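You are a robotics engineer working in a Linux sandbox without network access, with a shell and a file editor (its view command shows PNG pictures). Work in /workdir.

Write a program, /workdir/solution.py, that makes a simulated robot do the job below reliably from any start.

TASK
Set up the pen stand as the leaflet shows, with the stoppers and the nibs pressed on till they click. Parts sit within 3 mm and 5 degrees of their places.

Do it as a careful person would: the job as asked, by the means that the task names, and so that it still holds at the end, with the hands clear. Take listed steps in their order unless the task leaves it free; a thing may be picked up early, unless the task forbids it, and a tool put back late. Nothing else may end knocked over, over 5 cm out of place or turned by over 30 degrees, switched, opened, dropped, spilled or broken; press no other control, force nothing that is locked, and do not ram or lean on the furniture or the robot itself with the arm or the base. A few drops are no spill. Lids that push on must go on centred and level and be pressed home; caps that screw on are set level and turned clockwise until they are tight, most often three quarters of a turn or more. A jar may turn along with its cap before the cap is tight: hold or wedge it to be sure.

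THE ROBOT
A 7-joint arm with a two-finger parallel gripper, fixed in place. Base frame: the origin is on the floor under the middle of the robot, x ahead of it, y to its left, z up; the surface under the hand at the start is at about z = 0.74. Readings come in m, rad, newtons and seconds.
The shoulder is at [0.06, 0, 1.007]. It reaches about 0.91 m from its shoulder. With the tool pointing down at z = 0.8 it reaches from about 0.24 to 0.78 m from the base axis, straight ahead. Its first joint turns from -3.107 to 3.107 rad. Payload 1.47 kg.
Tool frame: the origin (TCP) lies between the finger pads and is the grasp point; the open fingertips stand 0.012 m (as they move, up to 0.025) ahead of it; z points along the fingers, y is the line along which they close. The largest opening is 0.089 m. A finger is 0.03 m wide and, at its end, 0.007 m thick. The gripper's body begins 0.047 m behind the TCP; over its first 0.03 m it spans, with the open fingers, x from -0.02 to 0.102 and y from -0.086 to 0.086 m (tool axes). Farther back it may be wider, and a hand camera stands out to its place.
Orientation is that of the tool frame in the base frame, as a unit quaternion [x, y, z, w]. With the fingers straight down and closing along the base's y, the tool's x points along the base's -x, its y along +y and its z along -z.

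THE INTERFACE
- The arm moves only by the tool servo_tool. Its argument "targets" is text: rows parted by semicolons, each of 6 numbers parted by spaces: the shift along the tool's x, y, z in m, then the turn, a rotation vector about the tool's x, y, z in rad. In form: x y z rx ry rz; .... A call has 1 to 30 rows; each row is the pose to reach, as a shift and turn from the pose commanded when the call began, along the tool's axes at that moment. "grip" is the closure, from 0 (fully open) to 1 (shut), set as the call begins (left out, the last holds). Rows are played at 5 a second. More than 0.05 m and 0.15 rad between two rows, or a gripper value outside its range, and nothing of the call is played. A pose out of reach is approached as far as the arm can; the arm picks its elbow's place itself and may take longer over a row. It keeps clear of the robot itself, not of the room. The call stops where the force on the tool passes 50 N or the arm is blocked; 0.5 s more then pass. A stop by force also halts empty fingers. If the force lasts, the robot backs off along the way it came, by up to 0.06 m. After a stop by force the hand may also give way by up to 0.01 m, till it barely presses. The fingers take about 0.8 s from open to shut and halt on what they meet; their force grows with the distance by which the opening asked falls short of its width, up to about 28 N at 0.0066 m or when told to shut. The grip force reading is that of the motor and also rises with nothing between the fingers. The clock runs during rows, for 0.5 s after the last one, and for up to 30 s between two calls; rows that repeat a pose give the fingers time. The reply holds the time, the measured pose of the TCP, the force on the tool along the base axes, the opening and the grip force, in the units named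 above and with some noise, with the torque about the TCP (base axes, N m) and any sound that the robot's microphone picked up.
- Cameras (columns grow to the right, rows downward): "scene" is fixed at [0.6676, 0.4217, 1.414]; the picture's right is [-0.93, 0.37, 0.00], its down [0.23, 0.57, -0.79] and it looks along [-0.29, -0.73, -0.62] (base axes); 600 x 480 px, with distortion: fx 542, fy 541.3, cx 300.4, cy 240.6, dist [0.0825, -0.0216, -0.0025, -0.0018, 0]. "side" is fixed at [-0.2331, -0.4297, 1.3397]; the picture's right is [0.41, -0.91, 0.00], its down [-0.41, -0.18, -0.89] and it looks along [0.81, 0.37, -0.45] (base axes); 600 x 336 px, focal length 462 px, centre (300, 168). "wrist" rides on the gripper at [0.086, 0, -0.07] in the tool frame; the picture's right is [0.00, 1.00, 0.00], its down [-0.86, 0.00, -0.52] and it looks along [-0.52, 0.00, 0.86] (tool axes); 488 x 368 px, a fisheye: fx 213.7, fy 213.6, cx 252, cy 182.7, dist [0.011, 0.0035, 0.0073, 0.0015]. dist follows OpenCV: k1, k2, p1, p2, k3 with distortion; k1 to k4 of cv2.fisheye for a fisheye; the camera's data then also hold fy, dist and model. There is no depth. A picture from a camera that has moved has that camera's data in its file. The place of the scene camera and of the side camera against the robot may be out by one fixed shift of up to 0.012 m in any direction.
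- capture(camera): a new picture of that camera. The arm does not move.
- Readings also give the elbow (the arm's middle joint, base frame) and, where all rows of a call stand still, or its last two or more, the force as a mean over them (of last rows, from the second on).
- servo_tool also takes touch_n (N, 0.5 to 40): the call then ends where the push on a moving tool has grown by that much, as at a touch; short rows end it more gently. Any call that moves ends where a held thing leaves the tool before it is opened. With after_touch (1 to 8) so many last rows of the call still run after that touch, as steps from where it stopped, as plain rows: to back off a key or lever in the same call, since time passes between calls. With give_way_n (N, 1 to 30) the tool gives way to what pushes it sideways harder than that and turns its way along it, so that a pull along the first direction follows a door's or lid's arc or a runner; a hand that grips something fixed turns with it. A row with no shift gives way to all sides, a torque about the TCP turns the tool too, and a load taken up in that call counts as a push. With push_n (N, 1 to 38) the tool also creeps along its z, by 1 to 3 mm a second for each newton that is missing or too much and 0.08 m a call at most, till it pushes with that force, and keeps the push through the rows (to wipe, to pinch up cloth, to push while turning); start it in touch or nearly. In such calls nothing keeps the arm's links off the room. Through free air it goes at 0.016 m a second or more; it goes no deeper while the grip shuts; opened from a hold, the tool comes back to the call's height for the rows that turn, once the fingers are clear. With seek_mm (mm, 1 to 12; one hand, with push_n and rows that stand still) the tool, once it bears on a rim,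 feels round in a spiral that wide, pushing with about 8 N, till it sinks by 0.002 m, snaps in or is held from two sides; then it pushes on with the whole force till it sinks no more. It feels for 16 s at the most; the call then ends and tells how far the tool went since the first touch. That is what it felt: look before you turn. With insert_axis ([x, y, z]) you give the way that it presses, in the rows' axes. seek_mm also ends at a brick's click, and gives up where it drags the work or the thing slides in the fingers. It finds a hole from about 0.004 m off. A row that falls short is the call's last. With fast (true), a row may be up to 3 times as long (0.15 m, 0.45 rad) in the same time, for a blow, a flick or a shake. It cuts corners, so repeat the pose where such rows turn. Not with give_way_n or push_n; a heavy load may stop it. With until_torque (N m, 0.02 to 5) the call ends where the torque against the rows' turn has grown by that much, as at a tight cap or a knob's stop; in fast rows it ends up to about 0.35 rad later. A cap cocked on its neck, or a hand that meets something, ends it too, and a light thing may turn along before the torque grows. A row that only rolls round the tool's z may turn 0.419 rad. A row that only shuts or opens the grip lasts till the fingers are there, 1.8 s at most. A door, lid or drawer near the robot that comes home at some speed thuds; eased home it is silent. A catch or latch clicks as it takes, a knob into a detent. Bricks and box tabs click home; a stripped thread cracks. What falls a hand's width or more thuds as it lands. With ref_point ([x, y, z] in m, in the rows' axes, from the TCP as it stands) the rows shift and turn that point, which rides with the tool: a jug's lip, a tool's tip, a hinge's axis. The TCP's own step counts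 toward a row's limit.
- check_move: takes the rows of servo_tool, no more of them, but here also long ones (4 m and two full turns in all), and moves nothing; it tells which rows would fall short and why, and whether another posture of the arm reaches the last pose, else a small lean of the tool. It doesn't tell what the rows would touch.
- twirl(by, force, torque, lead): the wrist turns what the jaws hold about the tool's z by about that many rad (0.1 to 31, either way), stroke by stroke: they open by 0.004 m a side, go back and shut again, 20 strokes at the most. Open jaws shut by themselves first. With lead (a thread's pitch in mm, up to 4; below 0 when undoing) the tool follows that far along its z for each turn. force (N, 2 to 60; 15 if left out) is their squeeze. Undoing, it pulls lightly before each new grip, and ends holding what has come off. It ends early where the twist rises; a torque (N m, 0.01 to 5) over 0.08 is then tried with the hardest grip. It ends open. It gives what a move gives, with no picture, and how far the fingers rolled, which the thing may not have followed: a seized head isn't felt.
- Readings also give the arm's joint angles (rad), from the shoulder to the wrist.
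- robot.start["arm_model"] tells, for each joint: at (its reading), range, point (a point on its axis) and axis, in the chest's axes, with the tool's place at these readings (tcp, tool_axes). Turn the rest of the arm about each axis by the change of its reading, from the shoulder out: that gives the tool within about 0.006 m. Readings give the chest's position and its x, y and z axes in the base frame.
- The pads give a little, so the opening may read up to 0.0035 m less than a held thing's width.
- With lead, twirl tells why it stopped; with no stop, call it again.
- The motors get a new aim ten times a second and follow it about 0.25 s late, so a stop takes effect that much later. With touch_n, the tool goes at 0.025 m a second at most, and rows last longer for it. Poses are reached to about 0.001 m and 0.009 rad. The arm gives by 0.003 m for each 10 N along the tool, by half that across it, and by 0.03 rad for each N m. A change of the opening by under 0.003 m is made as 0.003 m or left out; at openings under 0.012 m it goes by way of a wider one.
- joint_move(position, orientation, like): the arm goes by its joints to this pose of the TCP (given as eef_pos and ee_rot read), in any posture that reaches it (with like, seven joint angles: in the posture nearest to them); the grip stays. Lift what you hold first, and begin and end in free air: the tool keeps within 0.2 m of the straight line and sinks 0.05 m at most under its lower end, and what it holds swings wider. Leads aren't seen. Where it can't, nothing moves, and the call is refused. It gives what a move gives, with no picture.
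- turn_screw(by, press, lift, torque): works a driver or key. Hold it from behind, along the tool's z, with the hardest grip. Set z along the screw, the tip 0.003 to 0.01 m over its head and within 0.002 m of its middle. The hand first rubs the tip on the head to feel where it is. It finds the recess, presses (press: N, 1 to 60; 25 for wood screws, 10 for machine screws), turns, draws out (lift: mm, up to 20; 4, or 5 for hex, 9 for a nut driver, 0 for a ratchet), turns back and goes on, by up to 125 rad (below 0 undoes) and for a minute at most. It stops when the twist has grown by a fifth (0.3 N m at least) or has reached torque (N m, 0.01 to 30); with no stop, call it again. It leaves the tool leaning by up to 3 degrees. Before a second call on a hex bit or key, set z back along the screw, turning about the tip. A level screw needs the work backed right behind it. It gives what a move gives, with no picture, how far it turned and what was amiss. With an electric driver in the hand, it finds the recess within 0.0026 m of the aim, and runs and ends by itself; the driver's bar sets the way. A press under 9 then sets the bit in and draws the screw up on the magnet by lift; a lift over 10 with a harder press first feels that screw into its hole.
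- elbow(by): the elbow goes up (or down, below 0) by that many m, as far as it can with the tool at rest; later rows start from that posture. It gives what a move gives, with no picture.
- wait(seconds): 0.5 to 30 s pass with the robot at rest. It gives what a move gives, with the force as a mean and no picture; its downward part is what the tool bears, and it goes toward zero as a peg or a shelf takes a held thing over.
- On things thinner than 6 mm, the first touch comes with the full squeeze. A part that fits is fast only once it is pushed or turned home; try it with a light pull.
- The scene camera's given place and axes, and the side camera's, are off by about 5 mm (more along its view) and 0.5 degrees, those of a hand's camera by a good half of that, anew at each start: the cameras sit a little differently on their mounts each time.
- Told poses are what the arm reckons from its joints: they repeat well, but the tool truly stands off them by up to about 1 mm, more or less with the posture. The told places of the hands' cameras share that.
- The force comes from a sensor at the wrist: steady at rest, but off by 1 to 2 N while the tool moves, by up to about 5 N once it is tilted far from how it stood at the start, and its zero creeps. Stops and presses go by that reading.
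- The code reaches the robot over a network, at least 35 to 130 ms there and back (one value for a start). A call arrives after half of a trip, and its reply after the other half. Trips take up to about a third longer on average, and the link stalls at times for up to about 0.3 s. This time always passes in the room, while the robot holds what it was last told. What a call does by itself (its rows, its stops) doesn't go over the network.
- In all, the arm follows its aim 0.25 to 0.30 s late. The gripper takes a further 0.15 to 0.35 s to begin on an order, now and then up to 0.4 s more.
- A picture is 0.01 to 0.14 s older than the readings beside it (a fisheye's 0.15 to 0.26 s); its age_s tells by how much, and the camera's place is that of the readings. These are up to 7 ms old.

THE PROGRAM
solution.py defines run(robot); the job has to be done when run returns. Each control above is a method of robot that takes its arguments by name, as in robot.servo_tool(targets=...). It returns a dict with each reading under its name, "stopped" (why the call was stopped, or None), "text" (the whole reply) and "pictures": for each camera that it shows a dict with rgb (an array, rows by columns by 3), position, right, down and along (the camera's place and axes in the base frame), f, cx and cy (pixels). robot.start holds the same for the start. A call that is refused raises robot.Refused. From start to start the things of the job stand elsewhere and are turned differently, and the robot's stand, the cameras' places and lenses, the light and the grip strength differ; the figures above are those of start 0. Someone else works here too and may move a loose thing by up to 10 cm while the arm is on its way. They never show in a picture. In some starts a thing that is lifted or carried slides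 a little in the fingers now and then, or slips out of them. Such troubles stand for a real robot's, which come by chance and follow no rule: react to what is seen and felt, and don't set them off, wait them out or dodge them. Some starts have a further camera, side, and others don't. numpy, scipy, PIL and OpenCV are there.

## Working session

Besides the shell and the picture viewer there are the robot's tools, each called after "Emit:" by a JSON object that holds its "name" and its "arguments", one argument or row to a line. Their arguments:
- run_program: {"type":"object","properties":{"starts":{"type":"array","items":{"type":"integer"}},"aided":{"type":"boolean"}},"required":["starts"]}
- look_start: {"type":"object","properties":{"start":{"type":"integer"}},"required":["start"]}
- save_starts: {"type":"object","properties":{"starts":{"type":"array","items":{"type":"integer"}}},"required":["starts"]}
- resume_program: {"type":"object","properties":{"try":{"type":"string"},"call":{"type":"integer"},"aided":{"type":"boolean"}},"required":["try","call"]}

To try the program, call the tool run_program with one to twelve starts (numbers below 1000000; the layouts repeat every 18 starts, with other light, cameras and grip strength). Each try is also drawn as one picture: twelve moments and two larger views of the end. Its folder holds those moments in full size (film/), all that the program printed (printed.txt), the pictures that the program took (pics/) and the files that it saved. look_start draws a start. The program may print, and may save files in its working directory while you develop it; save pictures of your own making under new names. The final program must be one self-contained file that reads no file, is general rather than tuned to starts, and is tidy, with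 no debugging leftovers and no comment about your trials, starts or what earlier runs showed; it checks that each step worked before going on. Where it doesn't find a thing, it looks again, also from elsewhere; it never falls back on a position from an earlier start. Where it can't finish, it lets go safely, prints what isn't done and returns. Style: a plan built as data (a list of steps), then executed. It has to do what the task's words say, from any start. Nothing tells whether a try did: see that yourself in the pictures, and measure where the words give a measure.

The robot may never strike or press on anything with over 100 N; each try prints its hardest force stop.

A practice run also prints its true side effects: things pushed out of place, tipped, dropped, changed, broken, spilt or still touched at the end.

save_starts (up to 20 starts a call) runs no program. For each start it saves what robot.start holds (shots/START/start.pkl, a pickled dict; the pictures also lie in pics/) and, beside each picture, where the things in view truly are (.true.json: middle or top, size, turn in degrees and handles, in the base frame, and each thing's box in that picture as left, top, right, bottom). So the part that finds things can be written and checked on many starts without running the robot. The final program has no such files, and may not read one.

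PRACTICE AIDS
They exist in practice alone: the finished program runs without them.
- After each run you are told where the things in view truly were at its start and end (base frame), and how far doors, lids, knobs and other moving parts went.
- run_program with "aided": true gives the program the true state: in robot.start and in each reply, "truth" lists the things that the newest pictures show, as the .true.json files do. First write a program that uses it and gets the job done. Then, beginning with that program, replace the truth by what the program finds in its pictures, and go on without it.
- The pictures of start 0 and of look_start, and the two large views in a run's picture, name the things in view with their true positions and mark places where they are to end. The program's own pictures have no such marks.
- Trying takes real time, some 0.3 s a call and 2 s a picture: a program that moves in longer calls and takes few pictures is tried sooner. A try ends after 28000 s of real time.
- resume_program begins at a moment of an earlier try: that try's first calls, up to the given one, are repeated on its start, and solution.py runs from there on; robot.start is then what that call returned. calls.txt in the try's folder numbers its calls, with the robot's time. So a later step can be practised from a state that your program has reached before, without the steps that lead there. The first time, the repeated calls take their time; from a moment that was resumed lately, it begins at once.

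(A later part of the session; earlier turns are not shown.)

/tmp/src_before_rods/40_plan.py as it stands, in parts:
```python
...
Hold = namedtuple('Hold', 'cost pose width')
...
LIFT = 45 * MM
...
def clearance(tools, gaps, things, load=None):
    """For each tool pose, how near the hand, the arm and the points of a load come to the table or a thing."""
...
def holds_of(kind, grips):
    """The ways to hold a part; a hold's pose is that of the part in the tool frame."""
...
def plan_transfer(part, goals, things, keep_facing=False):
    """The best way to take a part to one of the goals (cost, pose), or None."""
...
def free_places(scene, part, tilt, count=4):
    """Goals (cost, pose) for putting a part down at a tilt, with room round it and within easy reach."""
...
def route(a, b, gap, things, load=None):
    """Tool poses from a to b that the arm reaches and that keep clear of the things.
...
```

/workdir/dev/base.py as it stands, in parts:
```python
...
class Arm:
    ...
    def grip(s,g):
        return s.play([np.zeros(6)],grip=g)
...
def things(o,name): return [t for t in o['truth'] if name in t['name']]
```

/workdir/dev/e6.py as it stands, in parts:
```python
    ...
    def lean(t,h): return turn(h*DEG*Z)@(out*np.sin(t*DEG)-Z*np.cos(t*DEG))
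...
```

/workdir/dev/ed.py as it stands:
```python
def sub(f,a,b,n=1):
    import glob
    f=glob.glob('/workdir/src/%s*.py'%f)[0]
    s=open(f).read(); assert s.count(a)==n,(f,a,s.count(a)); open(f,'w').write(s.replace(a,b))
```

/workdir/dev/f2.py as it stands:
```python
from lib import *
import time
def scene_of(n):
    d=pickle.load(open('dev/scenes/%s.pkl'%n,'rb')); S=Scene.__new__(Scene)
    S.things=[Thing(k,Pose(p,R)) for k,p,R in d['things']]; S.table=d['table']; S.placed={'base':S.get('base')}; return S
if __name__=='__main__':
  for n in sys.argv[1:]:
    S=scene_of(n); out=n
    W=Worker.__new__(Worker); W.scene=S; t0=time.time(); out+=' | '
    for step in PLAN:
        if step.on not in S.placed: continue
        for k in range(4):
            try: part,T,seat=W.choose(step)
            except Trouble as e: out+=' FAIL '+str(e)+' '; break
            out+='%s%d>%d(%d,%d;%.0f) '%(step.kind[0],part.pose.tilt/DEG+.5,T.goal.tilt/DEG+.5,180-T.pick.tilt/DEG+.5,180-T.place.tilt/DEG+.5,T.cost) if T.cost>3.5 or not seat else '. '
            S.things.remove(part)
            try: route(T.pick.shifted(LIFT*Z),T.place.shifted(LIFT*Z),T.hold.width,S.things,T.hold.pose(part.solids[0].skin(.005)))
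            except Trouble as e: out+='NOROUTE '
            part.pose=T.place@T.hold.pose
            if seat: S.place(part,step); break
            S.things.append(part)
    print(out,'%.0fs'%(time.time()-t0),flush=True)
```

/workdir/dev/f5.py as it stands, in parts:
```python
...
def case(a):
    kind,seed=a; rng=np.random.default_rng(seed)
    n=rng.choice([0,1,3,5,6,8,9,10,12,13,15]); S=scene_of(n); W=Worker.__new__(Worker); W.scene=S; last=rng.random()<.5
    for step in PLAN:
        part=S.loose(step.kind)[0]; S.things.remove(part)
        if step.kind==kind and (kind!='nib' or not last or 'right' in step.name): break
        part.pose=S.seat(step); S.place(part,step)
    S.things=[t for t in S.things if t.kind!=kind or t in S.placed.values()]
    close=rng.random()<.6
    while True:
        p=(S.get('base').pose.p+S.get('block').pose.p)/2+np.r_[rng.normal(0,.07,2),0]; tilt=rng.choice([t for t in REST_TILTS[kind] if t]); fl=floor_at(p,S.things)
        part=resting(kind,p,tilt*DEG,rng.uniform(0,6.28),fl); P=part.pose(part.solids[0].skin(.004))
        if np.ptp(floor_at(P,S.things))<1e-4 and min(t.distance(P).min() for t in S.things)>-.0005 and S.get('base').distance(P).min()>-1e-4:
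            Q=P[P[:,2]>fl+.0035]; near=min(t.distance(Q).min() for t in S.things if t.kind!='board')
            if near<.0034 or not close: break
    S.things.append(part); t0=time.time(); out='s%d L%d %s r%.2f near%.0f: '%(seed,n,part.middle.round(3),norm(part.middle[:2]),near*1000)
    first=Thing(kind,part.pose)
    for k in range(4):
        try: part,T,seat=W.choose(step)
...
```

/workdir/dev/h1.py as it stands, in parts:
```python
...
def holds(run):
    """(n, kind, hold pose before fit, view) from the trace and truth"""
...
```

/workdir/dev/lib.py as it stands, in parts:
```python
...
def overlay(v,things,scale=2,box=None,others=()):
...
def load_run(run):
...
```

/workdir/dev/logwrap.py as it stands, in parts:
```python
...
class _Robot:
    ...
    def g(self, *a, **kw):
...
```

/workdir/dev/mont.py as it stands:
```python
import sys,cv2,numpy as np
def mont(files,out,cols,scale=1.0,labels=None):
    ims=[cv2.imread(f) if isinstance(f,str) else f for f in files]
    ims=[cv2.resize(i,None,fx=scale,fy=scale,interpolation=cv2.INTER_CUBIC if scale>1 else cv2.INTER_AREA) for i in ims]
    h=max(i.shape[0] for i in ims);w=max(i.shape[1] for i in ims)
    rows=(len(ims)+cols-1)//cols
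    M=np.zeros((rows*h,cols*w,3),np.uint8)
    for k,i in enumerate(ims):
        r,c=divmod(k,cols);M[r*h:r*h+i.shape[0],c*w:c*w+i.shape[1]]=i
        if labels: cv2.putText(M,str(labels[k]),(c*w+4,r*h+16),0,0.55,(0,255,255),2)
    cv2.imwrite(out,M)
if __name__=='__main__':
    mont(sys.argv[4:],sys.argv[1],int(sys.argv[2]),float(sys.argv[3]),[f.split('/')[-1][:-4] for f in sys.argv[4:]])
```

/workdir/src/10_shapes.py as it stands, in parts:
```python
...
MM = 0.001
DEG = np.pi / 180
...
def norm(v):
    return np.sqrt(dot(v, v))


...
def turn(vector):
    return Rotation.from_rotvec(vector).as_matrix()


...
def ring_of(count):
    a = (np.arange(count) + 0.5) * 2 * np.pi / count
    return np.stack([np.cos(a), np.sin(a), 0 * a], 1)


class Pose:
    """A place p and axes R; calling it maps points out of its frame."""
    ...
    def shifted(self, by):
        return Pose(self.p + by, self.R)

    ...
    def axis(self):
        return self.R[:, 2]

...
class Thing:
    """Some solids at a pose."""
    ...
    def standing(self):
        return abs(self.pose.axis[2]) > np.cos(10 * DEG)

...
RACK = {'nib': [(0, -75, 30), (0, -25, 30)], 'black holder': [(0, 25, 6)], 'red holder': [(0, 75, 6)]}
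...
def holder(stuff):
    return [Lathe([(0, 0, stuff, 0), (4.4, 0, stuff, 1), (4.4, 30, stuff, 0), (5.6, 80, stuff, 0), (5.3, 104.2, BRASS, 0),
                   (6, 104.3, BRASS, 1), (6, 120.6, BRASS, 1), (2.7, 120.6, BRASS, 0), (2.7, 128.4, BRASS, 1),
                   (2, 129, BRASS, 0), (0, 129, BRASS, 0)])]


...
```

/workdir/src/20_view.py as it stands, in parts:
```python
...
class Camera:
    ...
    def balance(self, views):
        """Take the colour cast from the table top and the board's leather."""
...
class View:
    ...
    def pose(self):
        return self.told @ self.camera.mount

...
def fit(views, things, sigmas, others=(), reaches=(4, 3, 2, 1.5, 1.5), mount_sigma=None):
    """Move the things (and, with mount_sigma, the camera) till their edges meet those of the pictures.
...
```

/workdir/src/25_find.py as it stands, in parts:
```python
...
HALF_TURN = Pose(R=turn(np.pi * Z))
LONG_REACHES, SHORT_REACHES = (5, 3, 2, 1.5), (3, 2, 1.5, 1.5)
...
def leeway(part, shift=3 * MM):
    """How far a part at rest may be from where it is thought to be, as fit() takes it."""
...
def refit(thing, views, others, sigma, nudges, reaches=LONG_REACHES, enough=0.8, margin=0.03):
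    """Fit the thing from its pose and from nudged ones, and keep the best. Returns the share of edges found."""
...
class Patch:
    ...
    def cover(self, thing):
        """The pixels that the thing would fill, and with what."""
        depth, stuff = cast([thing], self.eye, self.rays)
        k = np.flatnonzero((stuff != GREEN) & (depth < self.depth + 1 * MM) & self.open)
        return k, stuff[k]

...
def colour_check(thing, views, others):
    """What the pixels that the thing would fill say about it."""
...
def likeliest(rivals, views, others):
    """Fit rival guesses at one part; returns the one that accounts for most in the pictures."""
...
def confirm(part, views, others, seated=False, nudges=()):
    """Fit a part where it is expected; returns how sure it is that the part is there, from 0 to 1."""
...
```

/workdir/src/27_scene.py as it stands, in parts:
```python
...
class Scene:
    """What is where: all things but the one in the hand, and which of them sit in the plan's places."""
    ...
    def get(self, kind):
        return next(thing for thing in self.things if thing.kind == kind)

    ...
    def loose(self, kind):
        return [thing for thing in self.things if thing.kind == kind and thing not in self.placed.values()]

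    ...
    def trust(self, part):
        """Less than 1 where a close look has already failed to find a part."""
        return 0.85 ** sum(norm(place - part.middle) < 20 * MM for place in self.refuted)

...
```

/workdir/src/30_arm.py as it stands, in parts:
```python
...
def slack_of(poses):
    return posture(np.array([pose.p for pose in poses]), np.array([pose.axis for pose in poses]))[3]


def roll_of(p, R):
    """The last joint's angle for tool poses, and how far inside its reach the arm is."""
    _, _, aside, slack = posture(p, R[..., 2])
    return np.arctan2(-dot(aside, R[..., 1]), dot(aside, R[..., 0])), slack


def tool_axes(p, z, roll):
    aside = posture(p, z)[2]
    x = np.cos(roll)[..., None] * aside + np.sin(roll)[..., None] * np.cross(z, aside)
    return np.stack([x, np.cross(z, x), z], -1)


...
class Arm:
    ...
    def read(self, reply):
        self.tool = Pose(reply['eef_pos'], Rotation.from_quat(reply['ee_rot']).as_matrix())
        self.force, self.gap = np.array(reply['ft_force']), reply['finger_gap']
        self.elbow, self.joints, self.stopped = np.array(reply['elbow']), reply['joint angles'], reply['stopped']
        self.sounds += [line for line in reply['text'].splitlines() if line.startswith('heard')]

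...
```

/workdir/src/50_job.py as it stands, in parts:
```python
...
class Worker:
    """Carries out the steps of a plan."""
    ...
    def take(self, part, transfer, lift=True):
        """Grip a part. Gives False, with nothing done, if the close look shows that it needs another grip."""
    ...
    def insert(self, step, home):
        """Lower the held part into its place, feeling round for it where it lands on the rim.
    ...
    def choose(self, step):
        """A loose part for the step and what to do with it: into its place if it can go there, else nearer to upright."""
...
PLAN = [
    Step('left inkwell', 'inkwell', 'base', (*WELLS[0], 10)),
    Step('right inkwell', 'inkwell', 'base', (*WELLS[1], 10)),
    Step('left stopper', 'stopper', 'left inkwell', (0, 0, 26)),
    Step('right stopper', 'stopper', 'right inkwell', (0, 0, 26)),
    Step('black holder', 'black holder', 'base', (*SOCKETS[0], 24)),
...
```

```bash
cd /workdir; cat > dev/show.sh <<'E'
#!/bin/bash
# compact trace after an injected drop: RUN kind lines
awk "/$2/{f=1} f" runs/$1/trace.txt | grep -v "capture\|confirm 0... e\|colour\|^ *#.* r[0-9]*  (\|^ \(board\|base\|block\|leaflet\|inkwell\|stopper\|mount\)\|check_surr\|inspect_\|> advance\|> choose\|^  *! \|grip=0 \|grip=0.775\|= True\|> recover\|elbow\|^ *refit.*base" | sed -E 's/ j\([^)]*\)//; s/stopped in row.*by as much.*/touch/; s/ cpu[0-9]+//; s/^ *= .*T\(cost/ T(/; s/> take.*/> take/; s/(black|red) holder@/H/g; s/nib@/N/g' | cut -c1-125 | head -$3
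E
chmod +x dev/show.sh; dev/show.sh 022_start117 "DROP black" 62
```

```text
   INJECTED DROP black holder (674.4 30.5 956.1)
   #145 t223 r4 grip=0.728 (715.4 83.7 956.0) lean0 F(-0.4 0.3 0.6) gap24.1 gf0  
   #146 t224 r1 grip=1 (714.7 83.0 955.8) lean0 F(-0.4 0.2 0.4) gap0.0 gf22  
> survey 1
 H(701.5 90.3 779.6) t89.1 h36 [err(-0.5 0.3 -0.4) t89 y127]
 H(701.6 4.9 820.5) t0.0 h-88 [err(-0.4 0.9 0.5) t0 y92]
 N(602.3 1.3 799.0) t0.0 h-88 [err(-0.7 0.3 0.0) t0 y-88]
 N(552.2 -0.3 799.0) t0.0 h-88 [err(-0.8 -0.3 0.0) t0 y-88]
 T( 20.5 pick (741.1 120.9 803.1)t173 place (708.0 104.1 889.0)t96 goal (716.1 82.8 774.2)t0 w12.2) True
 > take
  #162 t271 r1 grip=0.728 (606.5 216.0 964.7) lean0 F(-0.2 0.3 0.6) gap23.7 gf0  
  refit 0.77 moved(0.1 -1.6 0.0) H(701.2 89.2 779.6) t89.1 h36 [err(-0.8 -0.8 -0.4) t89 y127]
  confirm 0.72 
  #167 t283 r6 touch_n=4 (741.4 120.1 803.1) lean7 F(-0.4 0.5 0.5) gap23.7 gf0  
  #168 t284 r1 grip=1 (741.0 120.8 803.0) lean7 F(-1.4 2.2 0.4) gap12.3 gf28  
   refit 0.46 moved(-0.0 0.0 -0.1) H(701.4 88.9 825.7) t88.6 h36 [err(-2.6 -2.1 14.7) t74 y147]
   hold (-112.6 -0.1 34.7) (0.994 0.001 -0.114) H(701.4 88.9 825.7) t88.6 h36 [err(-2.6 -2.1 14.7) t74 y147]
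  hold (-112.6 -0.1 34.7) (0.994 0.001 -0.114) H(701.4 88.9 825.7) t88.6 h36 [err(-2.6 -2.1 14.7) t74 y147]
 > seat_held black holder (708.4 103.0 890.0)t97
  > line_up black holder (708.4 103.0 890.0)t97
    refit 0.56 moved(-5.6 14.9 0.2) H(713.7 90.9 895.0) t7.5 h-99 [err(-10.3 20.9 -4.0) t14 y80]
    hold (-114.3 -0.1 18.8) (1.000 0.001 0.013) H(713.7 90.9 895.0) t7.5 h-99 [err(-10.3 20.9 -4.0) t14 y80]
   #175 t301 r4 touch_n=4 (707.4 102.7 933.5) lean91 F(-1.3 2.3 -0.3) gap12.3 gf28  
    refit 0.53 moved(0.0 -0.0 0.2) H(714.7 83.4 884.2) t0.2 h-99 [err(-10.3 20.4 -6.8) t22 y79]
    hold (-114.1 -0.1 18.8) (1.000 0.001 0.016) H(714.7 83.4 884.2) t0.2 h-99 [err(-10.3 20.4 -6.8) t22 y79]
   = (707.9 103.8 888.0)t89
  > insert black holder (707.9 103.8 888.0)t89
   #178 t307 r19 touch_n=4 (707.9 104.1 882.0) lean91 F(-1.4 2.6 -0.5) gap12.3 gf28  
  > release 
   #179 t308 r1 grip=0.728 (707.9 104.2 882.1) lean91 F(-1.2 2.7 -0.4) gap24.1 gf0  
   = H(715.5 84.5 832.9) t0.4 h-99 [err(-9.5 21.5 -58.1) t22 y79]
  > check_seated black holder H(715.5 84.5 832.9) t0.4 h-99 [err(-9.5 21.5 -58.1) t22 y79]
   refit 0.38 moved(-0.1 -0.1 0.0) H(715.6 83.7 838.7) t0.7 h-99 [err(-53.4 34.7 92.7) t89 y-173]
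   confirm 0.03 
> survey 2
 H(768.8 49.2 745.4) t89.1 h94 [err(-0.2 0.2 -0.6) t89 y-173]
 H(701.9 4.8 820.6) t0.0 h-88 [err(-1.1 0.8 0.6) t0 y92]
 N(552.3 -0.4 799.1) t0.0 h-89 [err(-0.7 0.6 0.1) t0 y-88]
 N(602.0 1.1 799.0) t0.0 h-88 [err(-1.0 0.1 -0.0) t0 y-88]
 T( 26.1 pick (769.3 40.7 767.5)t175 place (708.3 103.4 830.3)t96 goal (716.1 82.5 774.0)t0 w10.0) True
 > take
  #198 t357 r1 grip=0.753 (617.3 183.4 965.2) lean0 F(-0.3 0.4 0.6) gap22.4 gf0  
> survey 3
 H(768.6 48.6 745.4) t89.1 h94 [err(-0.4 -0.4 -0.6) t89 y-173]
 H(701.9 4.6 820.5) t0.0 h-88 [err(-1.1 0.6 0.5) t0 y92]
 N(551.8 -0.5 799.1) t0.0 h-88 [err(-1.2 0.5 0.1) t0 y-88]
 N(601.8 1.1 799.0) t0.0 h-88 [err(-1.2 0.1 0.0) t0 y-88]
 T( 10.6 pick (769.3 37.7 767.6)t179 place (499.5 -135.7 767.7)t179 goal (447.8 -121.7 744.4)t89 w10.0) False
 > take
  #215 t404 r1 grip=0.753 (637.7 233.6 965.2) lean0 F(-0.3 0.4 0.5) gap22.4 gf0  
> survey 4
 H(768.7 49.0 745.5) t89.0 h94 [err(-0.3 0.0 -0.5) t89 y-173]
 H(702.5 4.2 820.5) t0.1 h-88 [err(-0.5 0.2 0.5) t0 y92]
 N(552.1 -0.0 799.0) t0.0 h-89 [err(-0.9 1.0 0.0) t0 y-88]
 N(602.3 1.3 799.0) t0.0 h-89 [err(-0.7 0.3 0.0) t0 y-88]
> survey 5
 H(768.7 49.7 745.4) t89.3 h93 [err(-0.3 0.7 -0.6) t89 y-173]
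 H(701.8 5.0 820.5) t0.0 h-88 [err(-1.2 1.0 0.5) t0 y92]
 N(602.4 1.4 799.0) t0.0 h-88 [err(-0.6 0.4 0.0) t0 y-88]
 N(552.4 -0.4 799.1) t0.0 h-89 [err(-0.6 0.6 0.1) t0 y-88]
 T( 0.0 pick (701.8 5.0 883.3)t180 place (588.1 81.2 901.5)t180 goal (588.2 81.2 774.1)t0 w12.2) True
 > take
```

```bash
cd /workdir; dev/show.sh 022_start113 "DROP nib" 60
```

```text
   INJECTED DROP nib (609.0 79.8 968.5)
   #197 t368 r1 grip=1 (613.3 148.6 968.6) lean0 F(0.1 -0.2 -0.2) gap0.0 gf21  
> survey 2
 H(630.1 350.1 838.6) t0.2 h-62 [err(0.1 -0.9 0.6) t0 y-74]
 H(689.3 237.8 838.5) t0.5 h-62 [err(0.3 -0.2 0.5) t0 y112]
 N(558.3 38.8 799.0) t0.0 h-84 [err(0.3 -1.2 0.0) t0 y-83]
 N(608.4 88.9 753.7) t90.0 h-122 [err(0.4 0.9 -0.3) t90 y152]
 T( 2.9 pick (558.3 38.8 809.3)t180 place (629.8 350.0 924.0)t180 goal (629.9 350.1 894.7)t0 w8.0) True
 > take
  refit 0.60 moved(-0.3 0.5 -0.0) N(558.0 39.4 799.0) t0.0 h-84 [err(0.0 -0.6 0.0) t0 y-83]
  confirm 0.54 
  #216 t434 r7 touch_n=4 (557.7 39.5 808.9) lean0 F(0.1 -0.3 -0.2) gap20.1 gf0  
  #217 t435 r1 grip=1 (557.7 39.5 808.9) lean0 F(0.3 -0.3 -0.2) gap8.1 gf28  
   hold (0.2 0.0 28.9) (0.002 -0.000 -1.000) N(558.9 39.6 844.7) t0.1 h-84 [err(-0.1 0.6 -0.3) t0 y-83]
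  hold (0.2 0.0 28.9) (0.002 -0.000 -1.000) N(558.9 39.6 844.7) t0.1 h-84 [err(-0.1 0.6 -0.3) t0 y-83]
 > seat_held left nib (629.6 349.9 923.6)t180
  > line_up left nib (629.6 349.9 923.6)t180
    hold (0.2 0.0 28.9) (0.002 -0.000 -1.000) N(630.8 349.7 958.4) t0.2 h-62 [err(-0.2 -0.3 0.4) t0 y-62]
    refit 0.56 moved(-0.0 -0.0 -0.0) H(630.2 351.0 838.6) t0.2 h-62 [err(0.2 -0.0 0.6) t0 y-74]
    confirm 0.52 
   #222 t446 r6 touch_n=2 (629.8 351.1 944.5) lean0 F(0.0 -0.3 -0.3) gap8.1 gf28  
    hold (0.2 0.0 28.9) (0.002 -0.000 -1.000) N(630.1 351.3 934.6) t0.2 h-62 [err(-0.9 0.3 -0.4) t0 y-62]
   = (629.7 350.5 923.6)t180
  > insert left nib (629.7 350.5 923.6)t180
   #227 t452 r10 touch_n=2 (629.7 350.6 924.0) lean1 F(0.1 -0.2 0.0) gap8.1 gf28 touch
  > press left nib
  > release 
   = N(629.1 351.0 913.0) t0.5 h-62 [err(-1.9 -0.0 -22.0) t0 y-62]
  > check_seated left nib N(629.1 351.0 913.0) t0.5 h-62 [err(-1.9 -0.0 -22.0) t0 y-62]
   refit 0.60 moved(-0.3 -0.1 0.0) N(629.7 350.6 913.7) t0.1 h-63 [err(-0.3 -0.4 0.7) t0 y-62]
   confirm 0.55 
 T( 26.6 pick (609.5 90.6 776.5)t180 place (682.2 216.4 911.5)t90 goal (689.0 238.2 894.6)t0 w8.0) True
 > take
  #242 t476 r1 grip=0.843 (628.4 349.9 966.4) lean0 F(0.3 -0.3 -0.4) gap14.1 gf0  
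  refit 0.79 moved(-0.0 0.0 -0.0) N(608.1 87.8 753.7) t90.0 h-120 [err(0.1 -0.2 -0.3) t90 y152]
  confirm 0.77 
  #248 t487 r6 touch_n=4 (609.0 89.1 776.2) lean0 F(0.2 -0.1 -0.1) gap14.1 gf0  
  #249 t488 r1 grip=1 (609.0 89.1 776.2) lean0 F(0.1 -0.1 -0.2) gap8.1 gf28  
   hold (17.4 -0.0 22.5) (-1.000 0.000 -0.002) N(608.1 89.0 798.9) t90.0 h-120 [err(0.1 -0.0 -0.1) t92 y148]
  hold (17.4 -0.0 22.5) (-1.000 0.000 -0.002) N(608.1 89.0 798.9) t90.0 h-120 [err(0.1 -0.0 -0.1) t92 y148]
 > seat_held right nib (682.1 216.7 912.0)t90
  > line_up right nib (682.1 216.7 912.0)t90
    hold (17.4 -0.0 22.5) (-1.000 0.000 -0.002) N(689.0 238.4 958.0) t0.3 h163 [err(0.0 0.4 1.0) t2 y31]
    refit 0.68 moved(-0.3 -0.1 0.2) H(688.3 236.3 838.6) t1.1 h-62 [err(-0.7 -1.7 0.6) t0 y112]
    confirm 0.64 
   #255 t504 r6 touch_n=2 (680.6 214.5 932.4) lean90 F(-2.7 -1.3 0.1) gap8.1 gf28  
    hold (17.4 -0.0 22.5) (-1.000 0.000 -0.002) N(687.6 235.9 934.0) t0.3 h162 [err(-0.4 0.9 1.0) t2 y30]
   = (681.2 214.1 912.1)t90
  > insert right nib (681.2 214.1 912.1)t90
   #260 t509 r10 touch_n=2 (681.6 214.8 921.4) lean90 F(-2.4 -1.4 0.8) gap8.1 gf28 touch
   #265 t516 r10 touch_n=2 (680.8 212.9 921.1) lean90 F(-2.6 -1.3 0.9) gap8.1 gf28 touch
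   #270 t522 r10 touch_n=2 (682.4 216.7 913.8) lean90 F(-2.6 -1.1 0.9) gap8.1 gf28 touch
  > release 
   = N(689.4 238.1 915.5) t0.4 h162 [err(1.4 3.1 -17.5) t2 y30]
  > check_seated right nib N(689.4 238.1 915.5) t0.4 h162 [err(1.4 3.1 -17.5) t2 y30]
   refit 0.59 moved(0.7 -0.3 0.0) N(688.9 235.3 913.6) t0.3 h163 [err(-0.1 -1.7 -0.4) t0 y29]
   confirm 0.57 
 > take
  #274 t527 r1 grip=0.78 (681.7 216.1 958.5) lean90 F(-2.6 -1.2 0.0) gap20.1 gf0  
  refit 0.44 moved(-0.8 0.1 -0.0) N(688.0 235.4 913.6) t0.3 h163 [err(-1.0 -1.6 -0.4) t0 y29]
```

```bash
cd /workdir; dev/show.sh 022_start113 "DROP nib" 90 | tail -30 | head -18; echo; dev/show.sh 022_start116 "DROP nib" 40 | cut -c1-110 | head -24; grep -n "is not where" -B4 runs/022_start116/trace.txt | grep "refit\|colour\|confirm" | cut -c1-150
```

```text
  > insert right nib (681.2 214.1 912.1)t90
   #260 t509 r10 touch_n=2 (681.6 214.8 921.4) lean90 F(-2.4 -1.4 0.8) gap8.1 gf28 touch
   #265 t516 r10 touch_n=2 (680.8 212.9 921.1) lean90 F(-2.6 -1.3 0.9) gap8.1 gf28 touch
   #270 t522 r10 touch_n=2 (682.4 216.7 913.8) lean90 F(-2.6 -1.1 0.9) gap8.1 gf28 touch
  > release 
   = N(689.4 238.1 915.5) t0.4 h162 [err(1.4 3.1 -17.5) t2 y30]
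  > check_seated right nib N(689.4 238.1 915.5) t0.4 h162 [err(1.4 3.1 -17.5) t2 y30]
   refit 0.59 moved(0.7 -0.3 0.0) N(688.9 235.3 913.6) t0.3 h163 [err(-0.1 -1.7 -0.4) t0 y29]
   confirm 0.57 
 > take
  #274 t527 r1 grip=0.78 (681.7 216.1 958.5) lean90 F(-2.6 -1.2 0.0) gap20.1 gf0  
  refit 0.44 moved(-0.8 0.1 -0.0) N(688.0 235.4 913.6) t0.3 h163 [err(-1.0 -1.6 -0.4) t0 y29]
  confirm 0.36 
  #281 t541 r7 touch_n=4 (686.9 232.9 939.1) lean6 F(0.2 -0.3 -0.2) gap20.1 gf0  
  #282 t542 r1 grip=1 (686.9 232.9 939.2) lean6 F(0.2 -0.3 -0.2) gap6.0 gf27  
  hold (1.7 0.0 44.6) (-0.096 -0.000 -0.995) N(688.0 235.4 913.6) t0.3 h163 [err(-1.0 -1.6 -0.4) t0 y29]
 > press right nib
 > release 

   INJECTED DROP nib (552.4 68.5 919.7)
   #336 t770 r1 grip=1 (553.3 68.0 968.2) lean0 F(0.5 0.1 -0.2) gap0.0 gf20  
> survey 7
 H(639.8 148.8 838.4) t0.2 h-91 [err(0.8 -0.2 0.4) t0 y99]
 N(503.9 69.3 799.1) t0.0 h-91 [err(-0.1 -0.7 0.1) t0 y-91]
 N(553.6 67.7 799.0) t0.0 h-90 [err(2.6 3.7 0.0) t19 y-94]
 T( 2.5 pick (553.6 67.7 809.3)t180 place (639.5 148.8 923.8)t180 goal (639.6 148.9 894.5)t0 w8.0) True
 > take
  refit 0.41 moved(1.3 -2.4 0.0) N(554.9 65.4 799.0) t0.0 h-90 [err(3.9 1.4 0.0) t19 y-94]
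  confirm 0.32 
> survey 8
 H(639.7 148.8 838.3) t0.1 h-91 [err(0.7 -0.2 0.3) t0 y99]
 N(504.0 68.9 799.0) t0.0 h-91 [err(0.0 -1.1 0.0) t0 y-91]
 T( 2.5 pick (504.0 68.9 809.3)t180 place (639.6 148.9 923.7)t180 goal (639.6 148.9 894.4)t0 w8.0) True
 > take
  refit 0.79 moved(-0.4 0.6 -0.0) N(503.6 69.5 799.0) t0.0 h-91 [err(-0.4 -0.5 0.0) t0 y-91]
  confirm 0.70 
  #399 t968 r6 touch_n=4 (503.6 69.7 809.6) lean0 F(0.4 0.1 0.2) gap20.0 gf0  
  #400 t970 r1 grip=1 (503.6 69.7 809.6) lean0 F(0.1 0.3 0.1) gap8.1 gf28  
   hold (0.1 0.0 29.6) (-0.002 -0.000 -1.000) N(504.0 69.4 843.8) t0.4 h-91 [err(-0.0 0.4 -0.2) t0 y-91]
  hold (0.1 0.0 29.6) (-0.002 -0.000 -1.000) N(504.0 69.4 843.8) t0.4 h-91 [err(-0.0 0.4 -0.2) t0 y-91]
 > seat_held right nib (639.6 148.9 924.0)t180
  > line_up right nib (639.6 148.9 924.0)t180
    hold (0.1 0.0 29.6) (-0.002 -0.000 -1.000) N(639.5 148.6 958.2) t0.1 h-91 [err(-0.5 0.6 0.2) t0 y-91]
155-  refit 0.15 moved(-2.4 -2.8 0.0) stopper@(473.1 151.9 763.9) t0.0 h90 [err(-23.9 -70.1 -0.1) t0 y-20]
156-  colour stopper 0.04 -0.96 0.31 1074
157-  confirm 0.01 
979-  refit 0.41 moved(1.3 -2.4 0.0) nib@(554.9 65.4 799.0) t0.0 h-90 [err(3.9 1.4 0.0) t19 y-94]
980-  colour nib 0.80 0.15 0.87 340
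981-  confirm 0.32 
```

```bash
cd /workdir; python3 - <<'E'
import sys; sys.path.insert(0,'dev')
from ed import sub
sub('40','''GRIPS = {'inkwell\'''','''WAIST = (Grip(72, 96, 11.2, (7, 4.5, 3.8, 10), cover=0.85),)
GRIPS = {'inkwell\'''')
sub('40','''# reach past the middle of that stretch, best first (all in mm), and whether it is taken by its two ends.
Grip = namedtuple('Grip', 'low high width depths ends', defaults=[False])''','''# reach past the middle of that stretch, best first (all in mm), whether it is taken by its two ends,
# and the least share of the stretch that the pads must cover.
Grip = namedtuple('Grip', 'low high width depths ends cover', defaults=[False, 0.45])''')
sub('40','''PRESS_GRIPS =''','''# A part that lies goes straight to its place only in a grip in which it does not swing.
STEADY_GRIPS = {'black holder': WAIST, 'red holder': WAIST, 'nib': GRIPS['nib'][:2]}
PRESS_GRIPS =''')
sub('40',"if covered > 0.45 and","if covered > grip.cover and")
sub('40',"cost = abs(aside) / 12 + abs(depth - grip.depths[0]) / 8 + 3 * (1 - covered) + 2 * rank\n                    holds.append(Hold(cost, pose, width))","cost = abs(aside) / 12 + abs(depth - grip.depths[0]) / 8 + 1.5 * max(3.5 - depth, 0) + 3 * (1 - covered)\n                    holds.append(Hold(cost + 2 * rank, pose, width))")
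sub('40','def plan_transfer(part, goals, things, keep_facing=False):','def plan_transfer(part, grips, goals, things, keep_facing=False):')
sub('40','holds_of(part.kind, GRIPS[part.kind]), part.pose, goals','holds_of(part.kind, grips), part.pose, goals')
sub('50','''            upright = part.pose.tilt < 10 * DEG
            if upright or step.kind in RACK:
                transfer = plan_transfer(part, [(0, seat)], things, keep_facing=upright and step.kind == 'nib')''','''            upright = part.pose.tilt < 10 * DEG
            grips = (GRIPS if upright else STEADY_GRIPS).get(step.kind)
            if grips:
                transfer = plan_transfer(part, grips, [(0, seat)], things, keep_facing=upright and step.kind == 'nib')''')
sub('50','plan_transfer(part, free_places(','plan_transfer(part, GRIPS[step.kind], free_places(')
sub('50',"swings = self.lay and self.part.kind != 'stopper' or self.part.kind in self.dropped & set(RACK)","swings = self.lay and self.part.kind == 'inkwell'")
sub('50',"            self.dropped.add(kind)\n","")
sub('50',"self.pressed, self.dropped, self.refuted = set(), set(), []","self.pressed, self.refuted = set(), []")
sub('25',"TABLE_Z + np.arange(4 * MM, 0.09, cell)","TABLE_Z + np.arange(4 * MM, 0.165, cell)")
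sub('25',"+ np.interp(heights, radii[:, 1], radii[:, 0])).max(1)","+ np.sin(rod.pose.tilt) * np.interp(heights, *radii.T[::-1])).max(1)")
sub('25','''def follow_slide(''','''def confirm_racked(part, views, others):
    """Like confirm(), for a part on the block; one that has fallen back into its place there may lean."""
    foot, others = part.pose, [thing for thing in others if thing is not part]
    sure = confirm(part, views, others)
    if 0.1 < sure < 0.5:
        leans = (6, 12, 18, 24) if part.kind == 'nib' else (2, 4)
        rival = likeliest([Thing(part.kind, foot @ Pose(R=turn(lean * DEG * way))) for lean in leans for way in ring_of(8)],
                          views, others)
        rival_sure = confirm(rival, views, others)
        if rival_sure > sure + 0.12:
            sure, part.pose = rival_sure, rival.pose
    return sure


def follow_slide(''')
sub('27',"(confirm(part, self.views, self.things + parts) * self.trust(part), part)","(confirm_racked(part, self.views, self.things + parts) * self.trust(part), part)")
E
cat > /tmp/t.py <<'E'
import sys; sys.path.insert(0,'dev')
from lib import *
import time
def scene(run,n0,N=5):
    V=load_run(run); g=[c['n'] for c in V.log if c['n']>=n0][:N]; V.cam.balance([V[g[0]]]); t0=time.time(); S=Scene(PLAN,[V[k] for k in g]); print('%.0fs'%(time.time()-t0)); return S,V[g[-1]]
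S,_=scene('022_start116',338)
for t in S.loose('nib'): print(t.middle,t.pose.tilt/DEG)
S,_=scene('022_start108',218)
for t in S.loose('black holder'): print(t.middle,t.pose.tilt/DEG)
S,v=scene('022_start117',184)
W=Worker.__new__(Worker); W.scene=S; part,T,seat=W.choose(PLAN[4]); print(part.middle,T.cost,seat,T.pick.p,T.pick.tilt/DEG)
b=T.pick.shifted(LIFT*Z); print(slack_of([T.pick,b]),clearance([T.pick,b],[.0224],S.things),roll_of(b.p,b.R))
print(len(route(v.hand.pose,b,.0224,S.things)))
E
python3 /tmp/t.py
```

```text
24s
[0.5038 0.0688 0.799 ] 0.0038076665004554205
[0.5532 0.0655 0.7947] 12.002274277782888
17s
[ 0.6046 -0.1902  0.8388] 5.255721146724838
19s
[0.7688 0.0491 0.7454] 12.698030013078192 False [0.7649 0.1096 0.7668] 179.08355373539612
[0.0027 0.0007] [-0.0012  0.0174] (np.float64(-1.4901803691273454), np.float64(0.0006785718338104818))
46
```

```bash
cd /workdir; python3 - <<'E'
import sys; sys.path.insert(0,'dev')
from ed import sub
sub('10',"abs(self.pose.axis[2]) > np.cos(10 * DEG)","abs(self.pose.axis[2]) > np.cos(30 * DEG)")
sub('50',"upright = part.pose.tilt < 10 * DEG","upright = part.pose.tilt < 30 * DEG")
s=open('dev/f5.py').read()
s=s.replace("        S.things.remove(part)\n        try: route(","        p0=S.get('board').pose.p*(1,1,0)+(0,.06,.965)\n        try: route(Pose(p0,tool_axes(p0,-Z,np.array(2.4))),T.pick.shifted(LIFT*Z),T.hold.width+.012,S.things)\n        except Trouble: out+='NOROUTE0 '\n        S.things.remove(part)\n        try: route(").replace("rng.normal(0,.07,2)","rng.normal(0,.07 if close else .1,2)")
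open('dev/f5.py','w').write(s)
E
export OMP_NUM_THREADS=1 OPENBLAS_NUM_THREADS=1; python3 /tmp/t.py | head -3; timeout 500 python3 dev/f5.py "red holder" "range(30)" v | cut -c1-130
```

```text
19s
[0.5038 0.0688 0.799 ] 0.0038076665004554205
[0.5534 0.0676 0.799 ] 0.008304435291422036
s0 L13 [0.43  0.222 0.755] r0.48 near2:  FAIL 3s
s1 L8 [0.63  0.213 0.779] r0.67 near0: 89>0(1,90;w11;24) NOROUTE 3s
s2 L13 [0.244 0.324 0.746] r0.41 near181: 89>0(5,84;w11;21) 0s
s3 L12 [0.409 0.12  0.746] r0.43 near72: 89>0(5,84;w11;20) 0s
s4 L10 [ 0.759 -0.06   0.746] r0.76 near33: 89>89(13,13;w12;9) 89>0(5,84;w11;19) 1s
s5 L10 [0.563 0.19  0.779] r0.59 near2:  FAIL 3s
s6 L6 [ 0.595 -0.047  0.755] r0.60 near1: 89>89(1,1;w10;10) 89>0(5,84;w11;19) 2s
s7 L15 [0.513 0.199 0.755] r0.55 near6: 89>0(1,90;w11;21) 1s
s8 L10 [0.469 0.121 0.755] r0.48 near3: 89>0(1,90;w11;22) 1s
s9 L6 [ 0.463 -0.355  0.746] r0.58 near64: 89>0(5,84;w11;19) 0s
s10 L12 [ 0.598 -0.044  0.746] r0.60 near31: 89>0(5,84;w11;19) 0s
s11 L1 [0.449 0.01  0.746] r0.45 near65: 89>0(5,84;w11;19) 0s
s12 L9 [0.786 0.032 0.746] r0.79 near2: 89>0(5,84;w11;23) 0s
s13 L13 [0.636 0.049 0.746] r0.64 near17: 89>0(5,84;w11;19) 0s
s14 L1 [0.349 0.056 0.746] r0.35 near114: 89>89(1,1;w12;5) 89>0(5,84;w11;19) 1s
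s15 L15 [0.494 0.165 0.755] r0.52 near1: 89>0(1,90;w11;21) 1s
s16 L8 [0.63  0.118 0.755] r0.64 near3: 89>89(1,1;w9;13) 89>0(5,84;w11;19) 2s
s17 L12 [0.593 0.303 0.755] r0.67 near1: 89>89(1,1;w12;6) 89>0(5,84;w11;19) 1s
s18 L13 [0.648 0.168 0.746] r0.67 near2: 89>0(5,84;w11;20) 0s
s19 L9 [0.549 0.09  0.755] r0.56 near2: 89>0(1,90;w11;22) 1s
s20 L13 [0.412 0.156 0.755] r0.44 near0: 89>0(1,90;w11;22) 1s
s21 L5 [0.463 0.007 0.746] r0.46 near58: 89>0(5,84;w11;19) 0s
s22 L12 [0.657 0.193 0.779] r0.68 near3: 89>89(1,1;w11;9) 89>0(5,84;w11;19) 1s
s23 L0 [ 0.513 -0.205  0.755] r0.55 near1: 89>89(1,1;w11;9) 89>0(5,84;w11;19) 1s
s24 L6 [ 0.527 -0.153  0.755] r0.55 near3: 89>89(1,1;w9;12) 89>0(5,84;w11;19) 2s
s25 L8 [0.629 0.119 0.755] r0.64 near1: 89>89(1,1;w12;7) 89>0(5,84;w11;19) 1s
s26 L13 [0.426 0.145 0.755] r0.45 near1: 89>0(1,90;w11;22) 1s
s27 L0 [ 0.457 -0.221  0.786] r0.51 near0: 89>0(5,84;w11;19) 1s
s28 L10 [0.31  0.223 0.746] r0.38 near131: 89>0(5,84;w11;22) 0s
s29 L15 [0.728 0.222 0.746] r0.76 near2: 89>89(1,1;w10;10) 89>0(5,84;w11;19) 1s
2 of 30 fail
```

```bash
cd /workdir; cat > /tmp/t.py <<'E'
import sys; sys.path.insert(0,'dev')
from lib import *
import lib
run='022_start116'; V=load_run(run); G=[c['n'] for c in V.log if c['tag']=='survey' and c['n']>=338]; ims=[]
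for g in (G[:5],G[5:10]):
    V.cam.balance([V[g[0]]]); views=[V[k] for k in g]; S=Scene(PLAN,views); others=[t for t in S.things if t.kind!='nib']
    B=S.get('block').pose; foot=min([b@Pose(np.array(RACK['nib'][1])*MM) for b in (B,B@HALF_TURN)],key=lambda p:norm(p.p-(.553,.068,.78)))
    res=[]
    for lean in (0,6,12,18,24):
        for way in ring_of(8)[:8 if lean else 1]:
            t=Thing('nib',foot@Pose(R=turn(lean*DEG*way))); e=fit(views,[t],[leeway(t)],others,SHORT_REACHES)[0]; c=colour_check(t,views,others)
            res.append((e*np.sqrt(c.suits)*c.novelty,c.contrast*c.pixels*e,lean,e,c,t))
    for r in res[:1]+sorted(res,key=lambda r:-r[0])[:4]: print('%.2f %.0f lean%d e%.2f'%r[:4],np.round(r[4],2),r[5].middle,r[5].pose.axis)
    b=max(res,key=lambda r:r[0])[5]
    ims.append(np.hstack([overlay(v,[b],6,(b.middle,25),others) for v in views[1:]]))
cv2.imwrite('/tmp/a.png',np.vstack(ims))
E
python3 /tmp/t.py
```

```text
0.46 -9 lean0 e0.61 [  0.75  -0.05   0.86 307.  ] [0.5534 0.0676 0.799 ] [-0.0001 -0.0001  1.    ]
0.62 -5 lean18 e0.72 [  0.78  -0.02   0.98 368.  ] [0.5517 0.0639 0.7981] [-0.1368 -0.2771  0.9511]
0.47 -4 lean6 e0.60 [  0.78  -0.02   0.89 330.  ] [0.5532 0.0664 0.7989] [-0.0417 -0.0958  0.9945]
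0.47 -9 lean24 e0.58 [  0.77  -0.04   0.91 382.  ] [0.5515 0.0619 0.7974] [-0.1573 -0.3751  0.9135]
0.46 3 lean12 e0.54 [  0.8    0.02   0.96 350.  ] [0.5526 0.0647 0.7986] [-0.0812 -0.1915  0.9781]Traceback (most recent call last):
  File "/tmp/t.py", line 15, in <module>
    ims.append(np.hstack([overlay(v,[b],6,(b.middle,25),others) for v in views[1:]]))
               ~~~~~~~~~^^^^^^^^^^^^^^^^^^^^^^^^^^^^^^^^^^^^^^^^^^^^^^^^^^^^^^^^^^^^
    return _nx.concatenate(arrs, 1, dtype=dtype, casting=casting)
           ~~~~~~~~~~~~~~~^^^^^^^^^^^^^^^^^^^^^^^^^^^^^^^^^^^^^^^
ValueError: all the input array dimensions except for the concatenation axis must match exactly, but along dimension 0, the array at index 0 has size 300 and the array at index 3 has size 287
```

View /tmp/a.png

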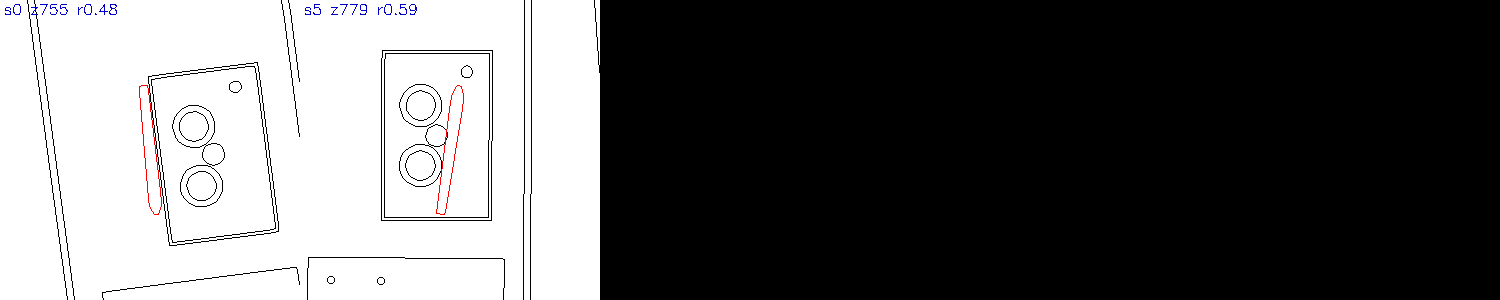

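```bash
cd /workdir; python3 - <<'E'
import sys; sys.path.insert(0,'dev')
from ed import sub
s=open('src/25_find.py').read()
a=s.index('def confirm_racked('); b=s.index('def follow_slide(')
s=s[:a]+'''def confirm_racked(part, views, others):
    """Like confirm(), for a part on the block; one that has fallen back into its place there may lean."""
    sure = confirm(part, views, others)
    if not 0.1 < sure < 0.5:
        return sure
    leans = [Pose(R=turn(lean * DEG * way)) for lean in ((9, 18) if part.kind == 'nib' else (2, 4)) for way in ring_of(10)]
    refit(part, views, others, leeway(part), leans, SHORT_REACHES, margin=0.08)
    return confirm(part, views, others)


'''+s[b:]
open('src/25_find.py','w').write(s)
E
cat > /tmp/t.py <<'E'
import sys; sys.path.insert(0,'dev')
from lib import *
V=load_run('022_start116'); G=[c['n'] for c in V.log if c['tag']=='survey' and c['n']>=338]
for g in (G[:5],G[5:10]):
    V.cam.balance([V[g[0]]]); S=Scene(PLAN,[V[k] for k in g]); print([(t.middle,round(t.pose.tilt/DEG)) for t in S.loose('nib')])
E
export OMP_NUM_THREADS=1 OPENBLAS_NUM_THREADS=1; python3 /tmp/t.py & python3 dev/f2.py $(ls dev/scenes | sed 's/.pkl//' | sort -n) | cut -c1-200; wait
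```

```text
[(array([0.5038, 0.0688, 0.799 ]), 0), (array([0.5513, 0.0639, 0.7982]), 18)]
[(array([0.5038, 0.07  , 0.799 ]), 0), (array([0.5509, 0.0642, 0.7989]), 18)]
0 | . . . . . . . .  16s
1 | . . . s112>51(10,51;11) s51>0(33,18;4) . . . . .  20s
2 | . i89>90(36,30;13) i90>0(42,48;8) . . . . . n0>0(12,12;4) .  17s
3 | . . . . . . . .  14s
4 | . i76>76(8,8;3) i76>0(40,36;6) . . . . . . .  18s
5 | . . . . . . . .  14s
6 | . i81>0(39,42;7) . . s64>51(9,21;6) s51>0(33,18;3) . . . . .  14s
7 | i88>76(14,26;6) i76>0(40,36;6) . i88>76(34,44;13) i76>0(40,36;6) . . . . . n0>0(12,12;4) .  15s
8 | . . . s115>51(25,39;11) s51>0(33,18;4) . . . . .  17s
9 | . i78>0(32,48;10) . . . . . . .  15s
10 | . i76>76(8,8;2) i76>0(40,36;6) . . . . . . .  15s
11 | . i75>0(34,42;8) . . s113>51(23,39;11) s51>0(33,18;4) . . . . .  17s
12 | . i0>0(12,12;5) . s115>51(25,39;11) s51>0(33,18;4) . . . . .  22s
13 | . . . s116>51(50,15;12) s51>0(33,18;3) . . . . .  17s
14 | i77>76(7,8;2) i76>0(40,36;6) . i77>0(30,48;10) . . . . . . .  18s
15 | . i80>0(38,42;9) . . . . . . .  17s
16 | .  FAIL no inkwell is in sight . . . . .  13s
17 | .  FAIL no inkwell is in sight . . . n0>0(18,18;5) .  10s
```

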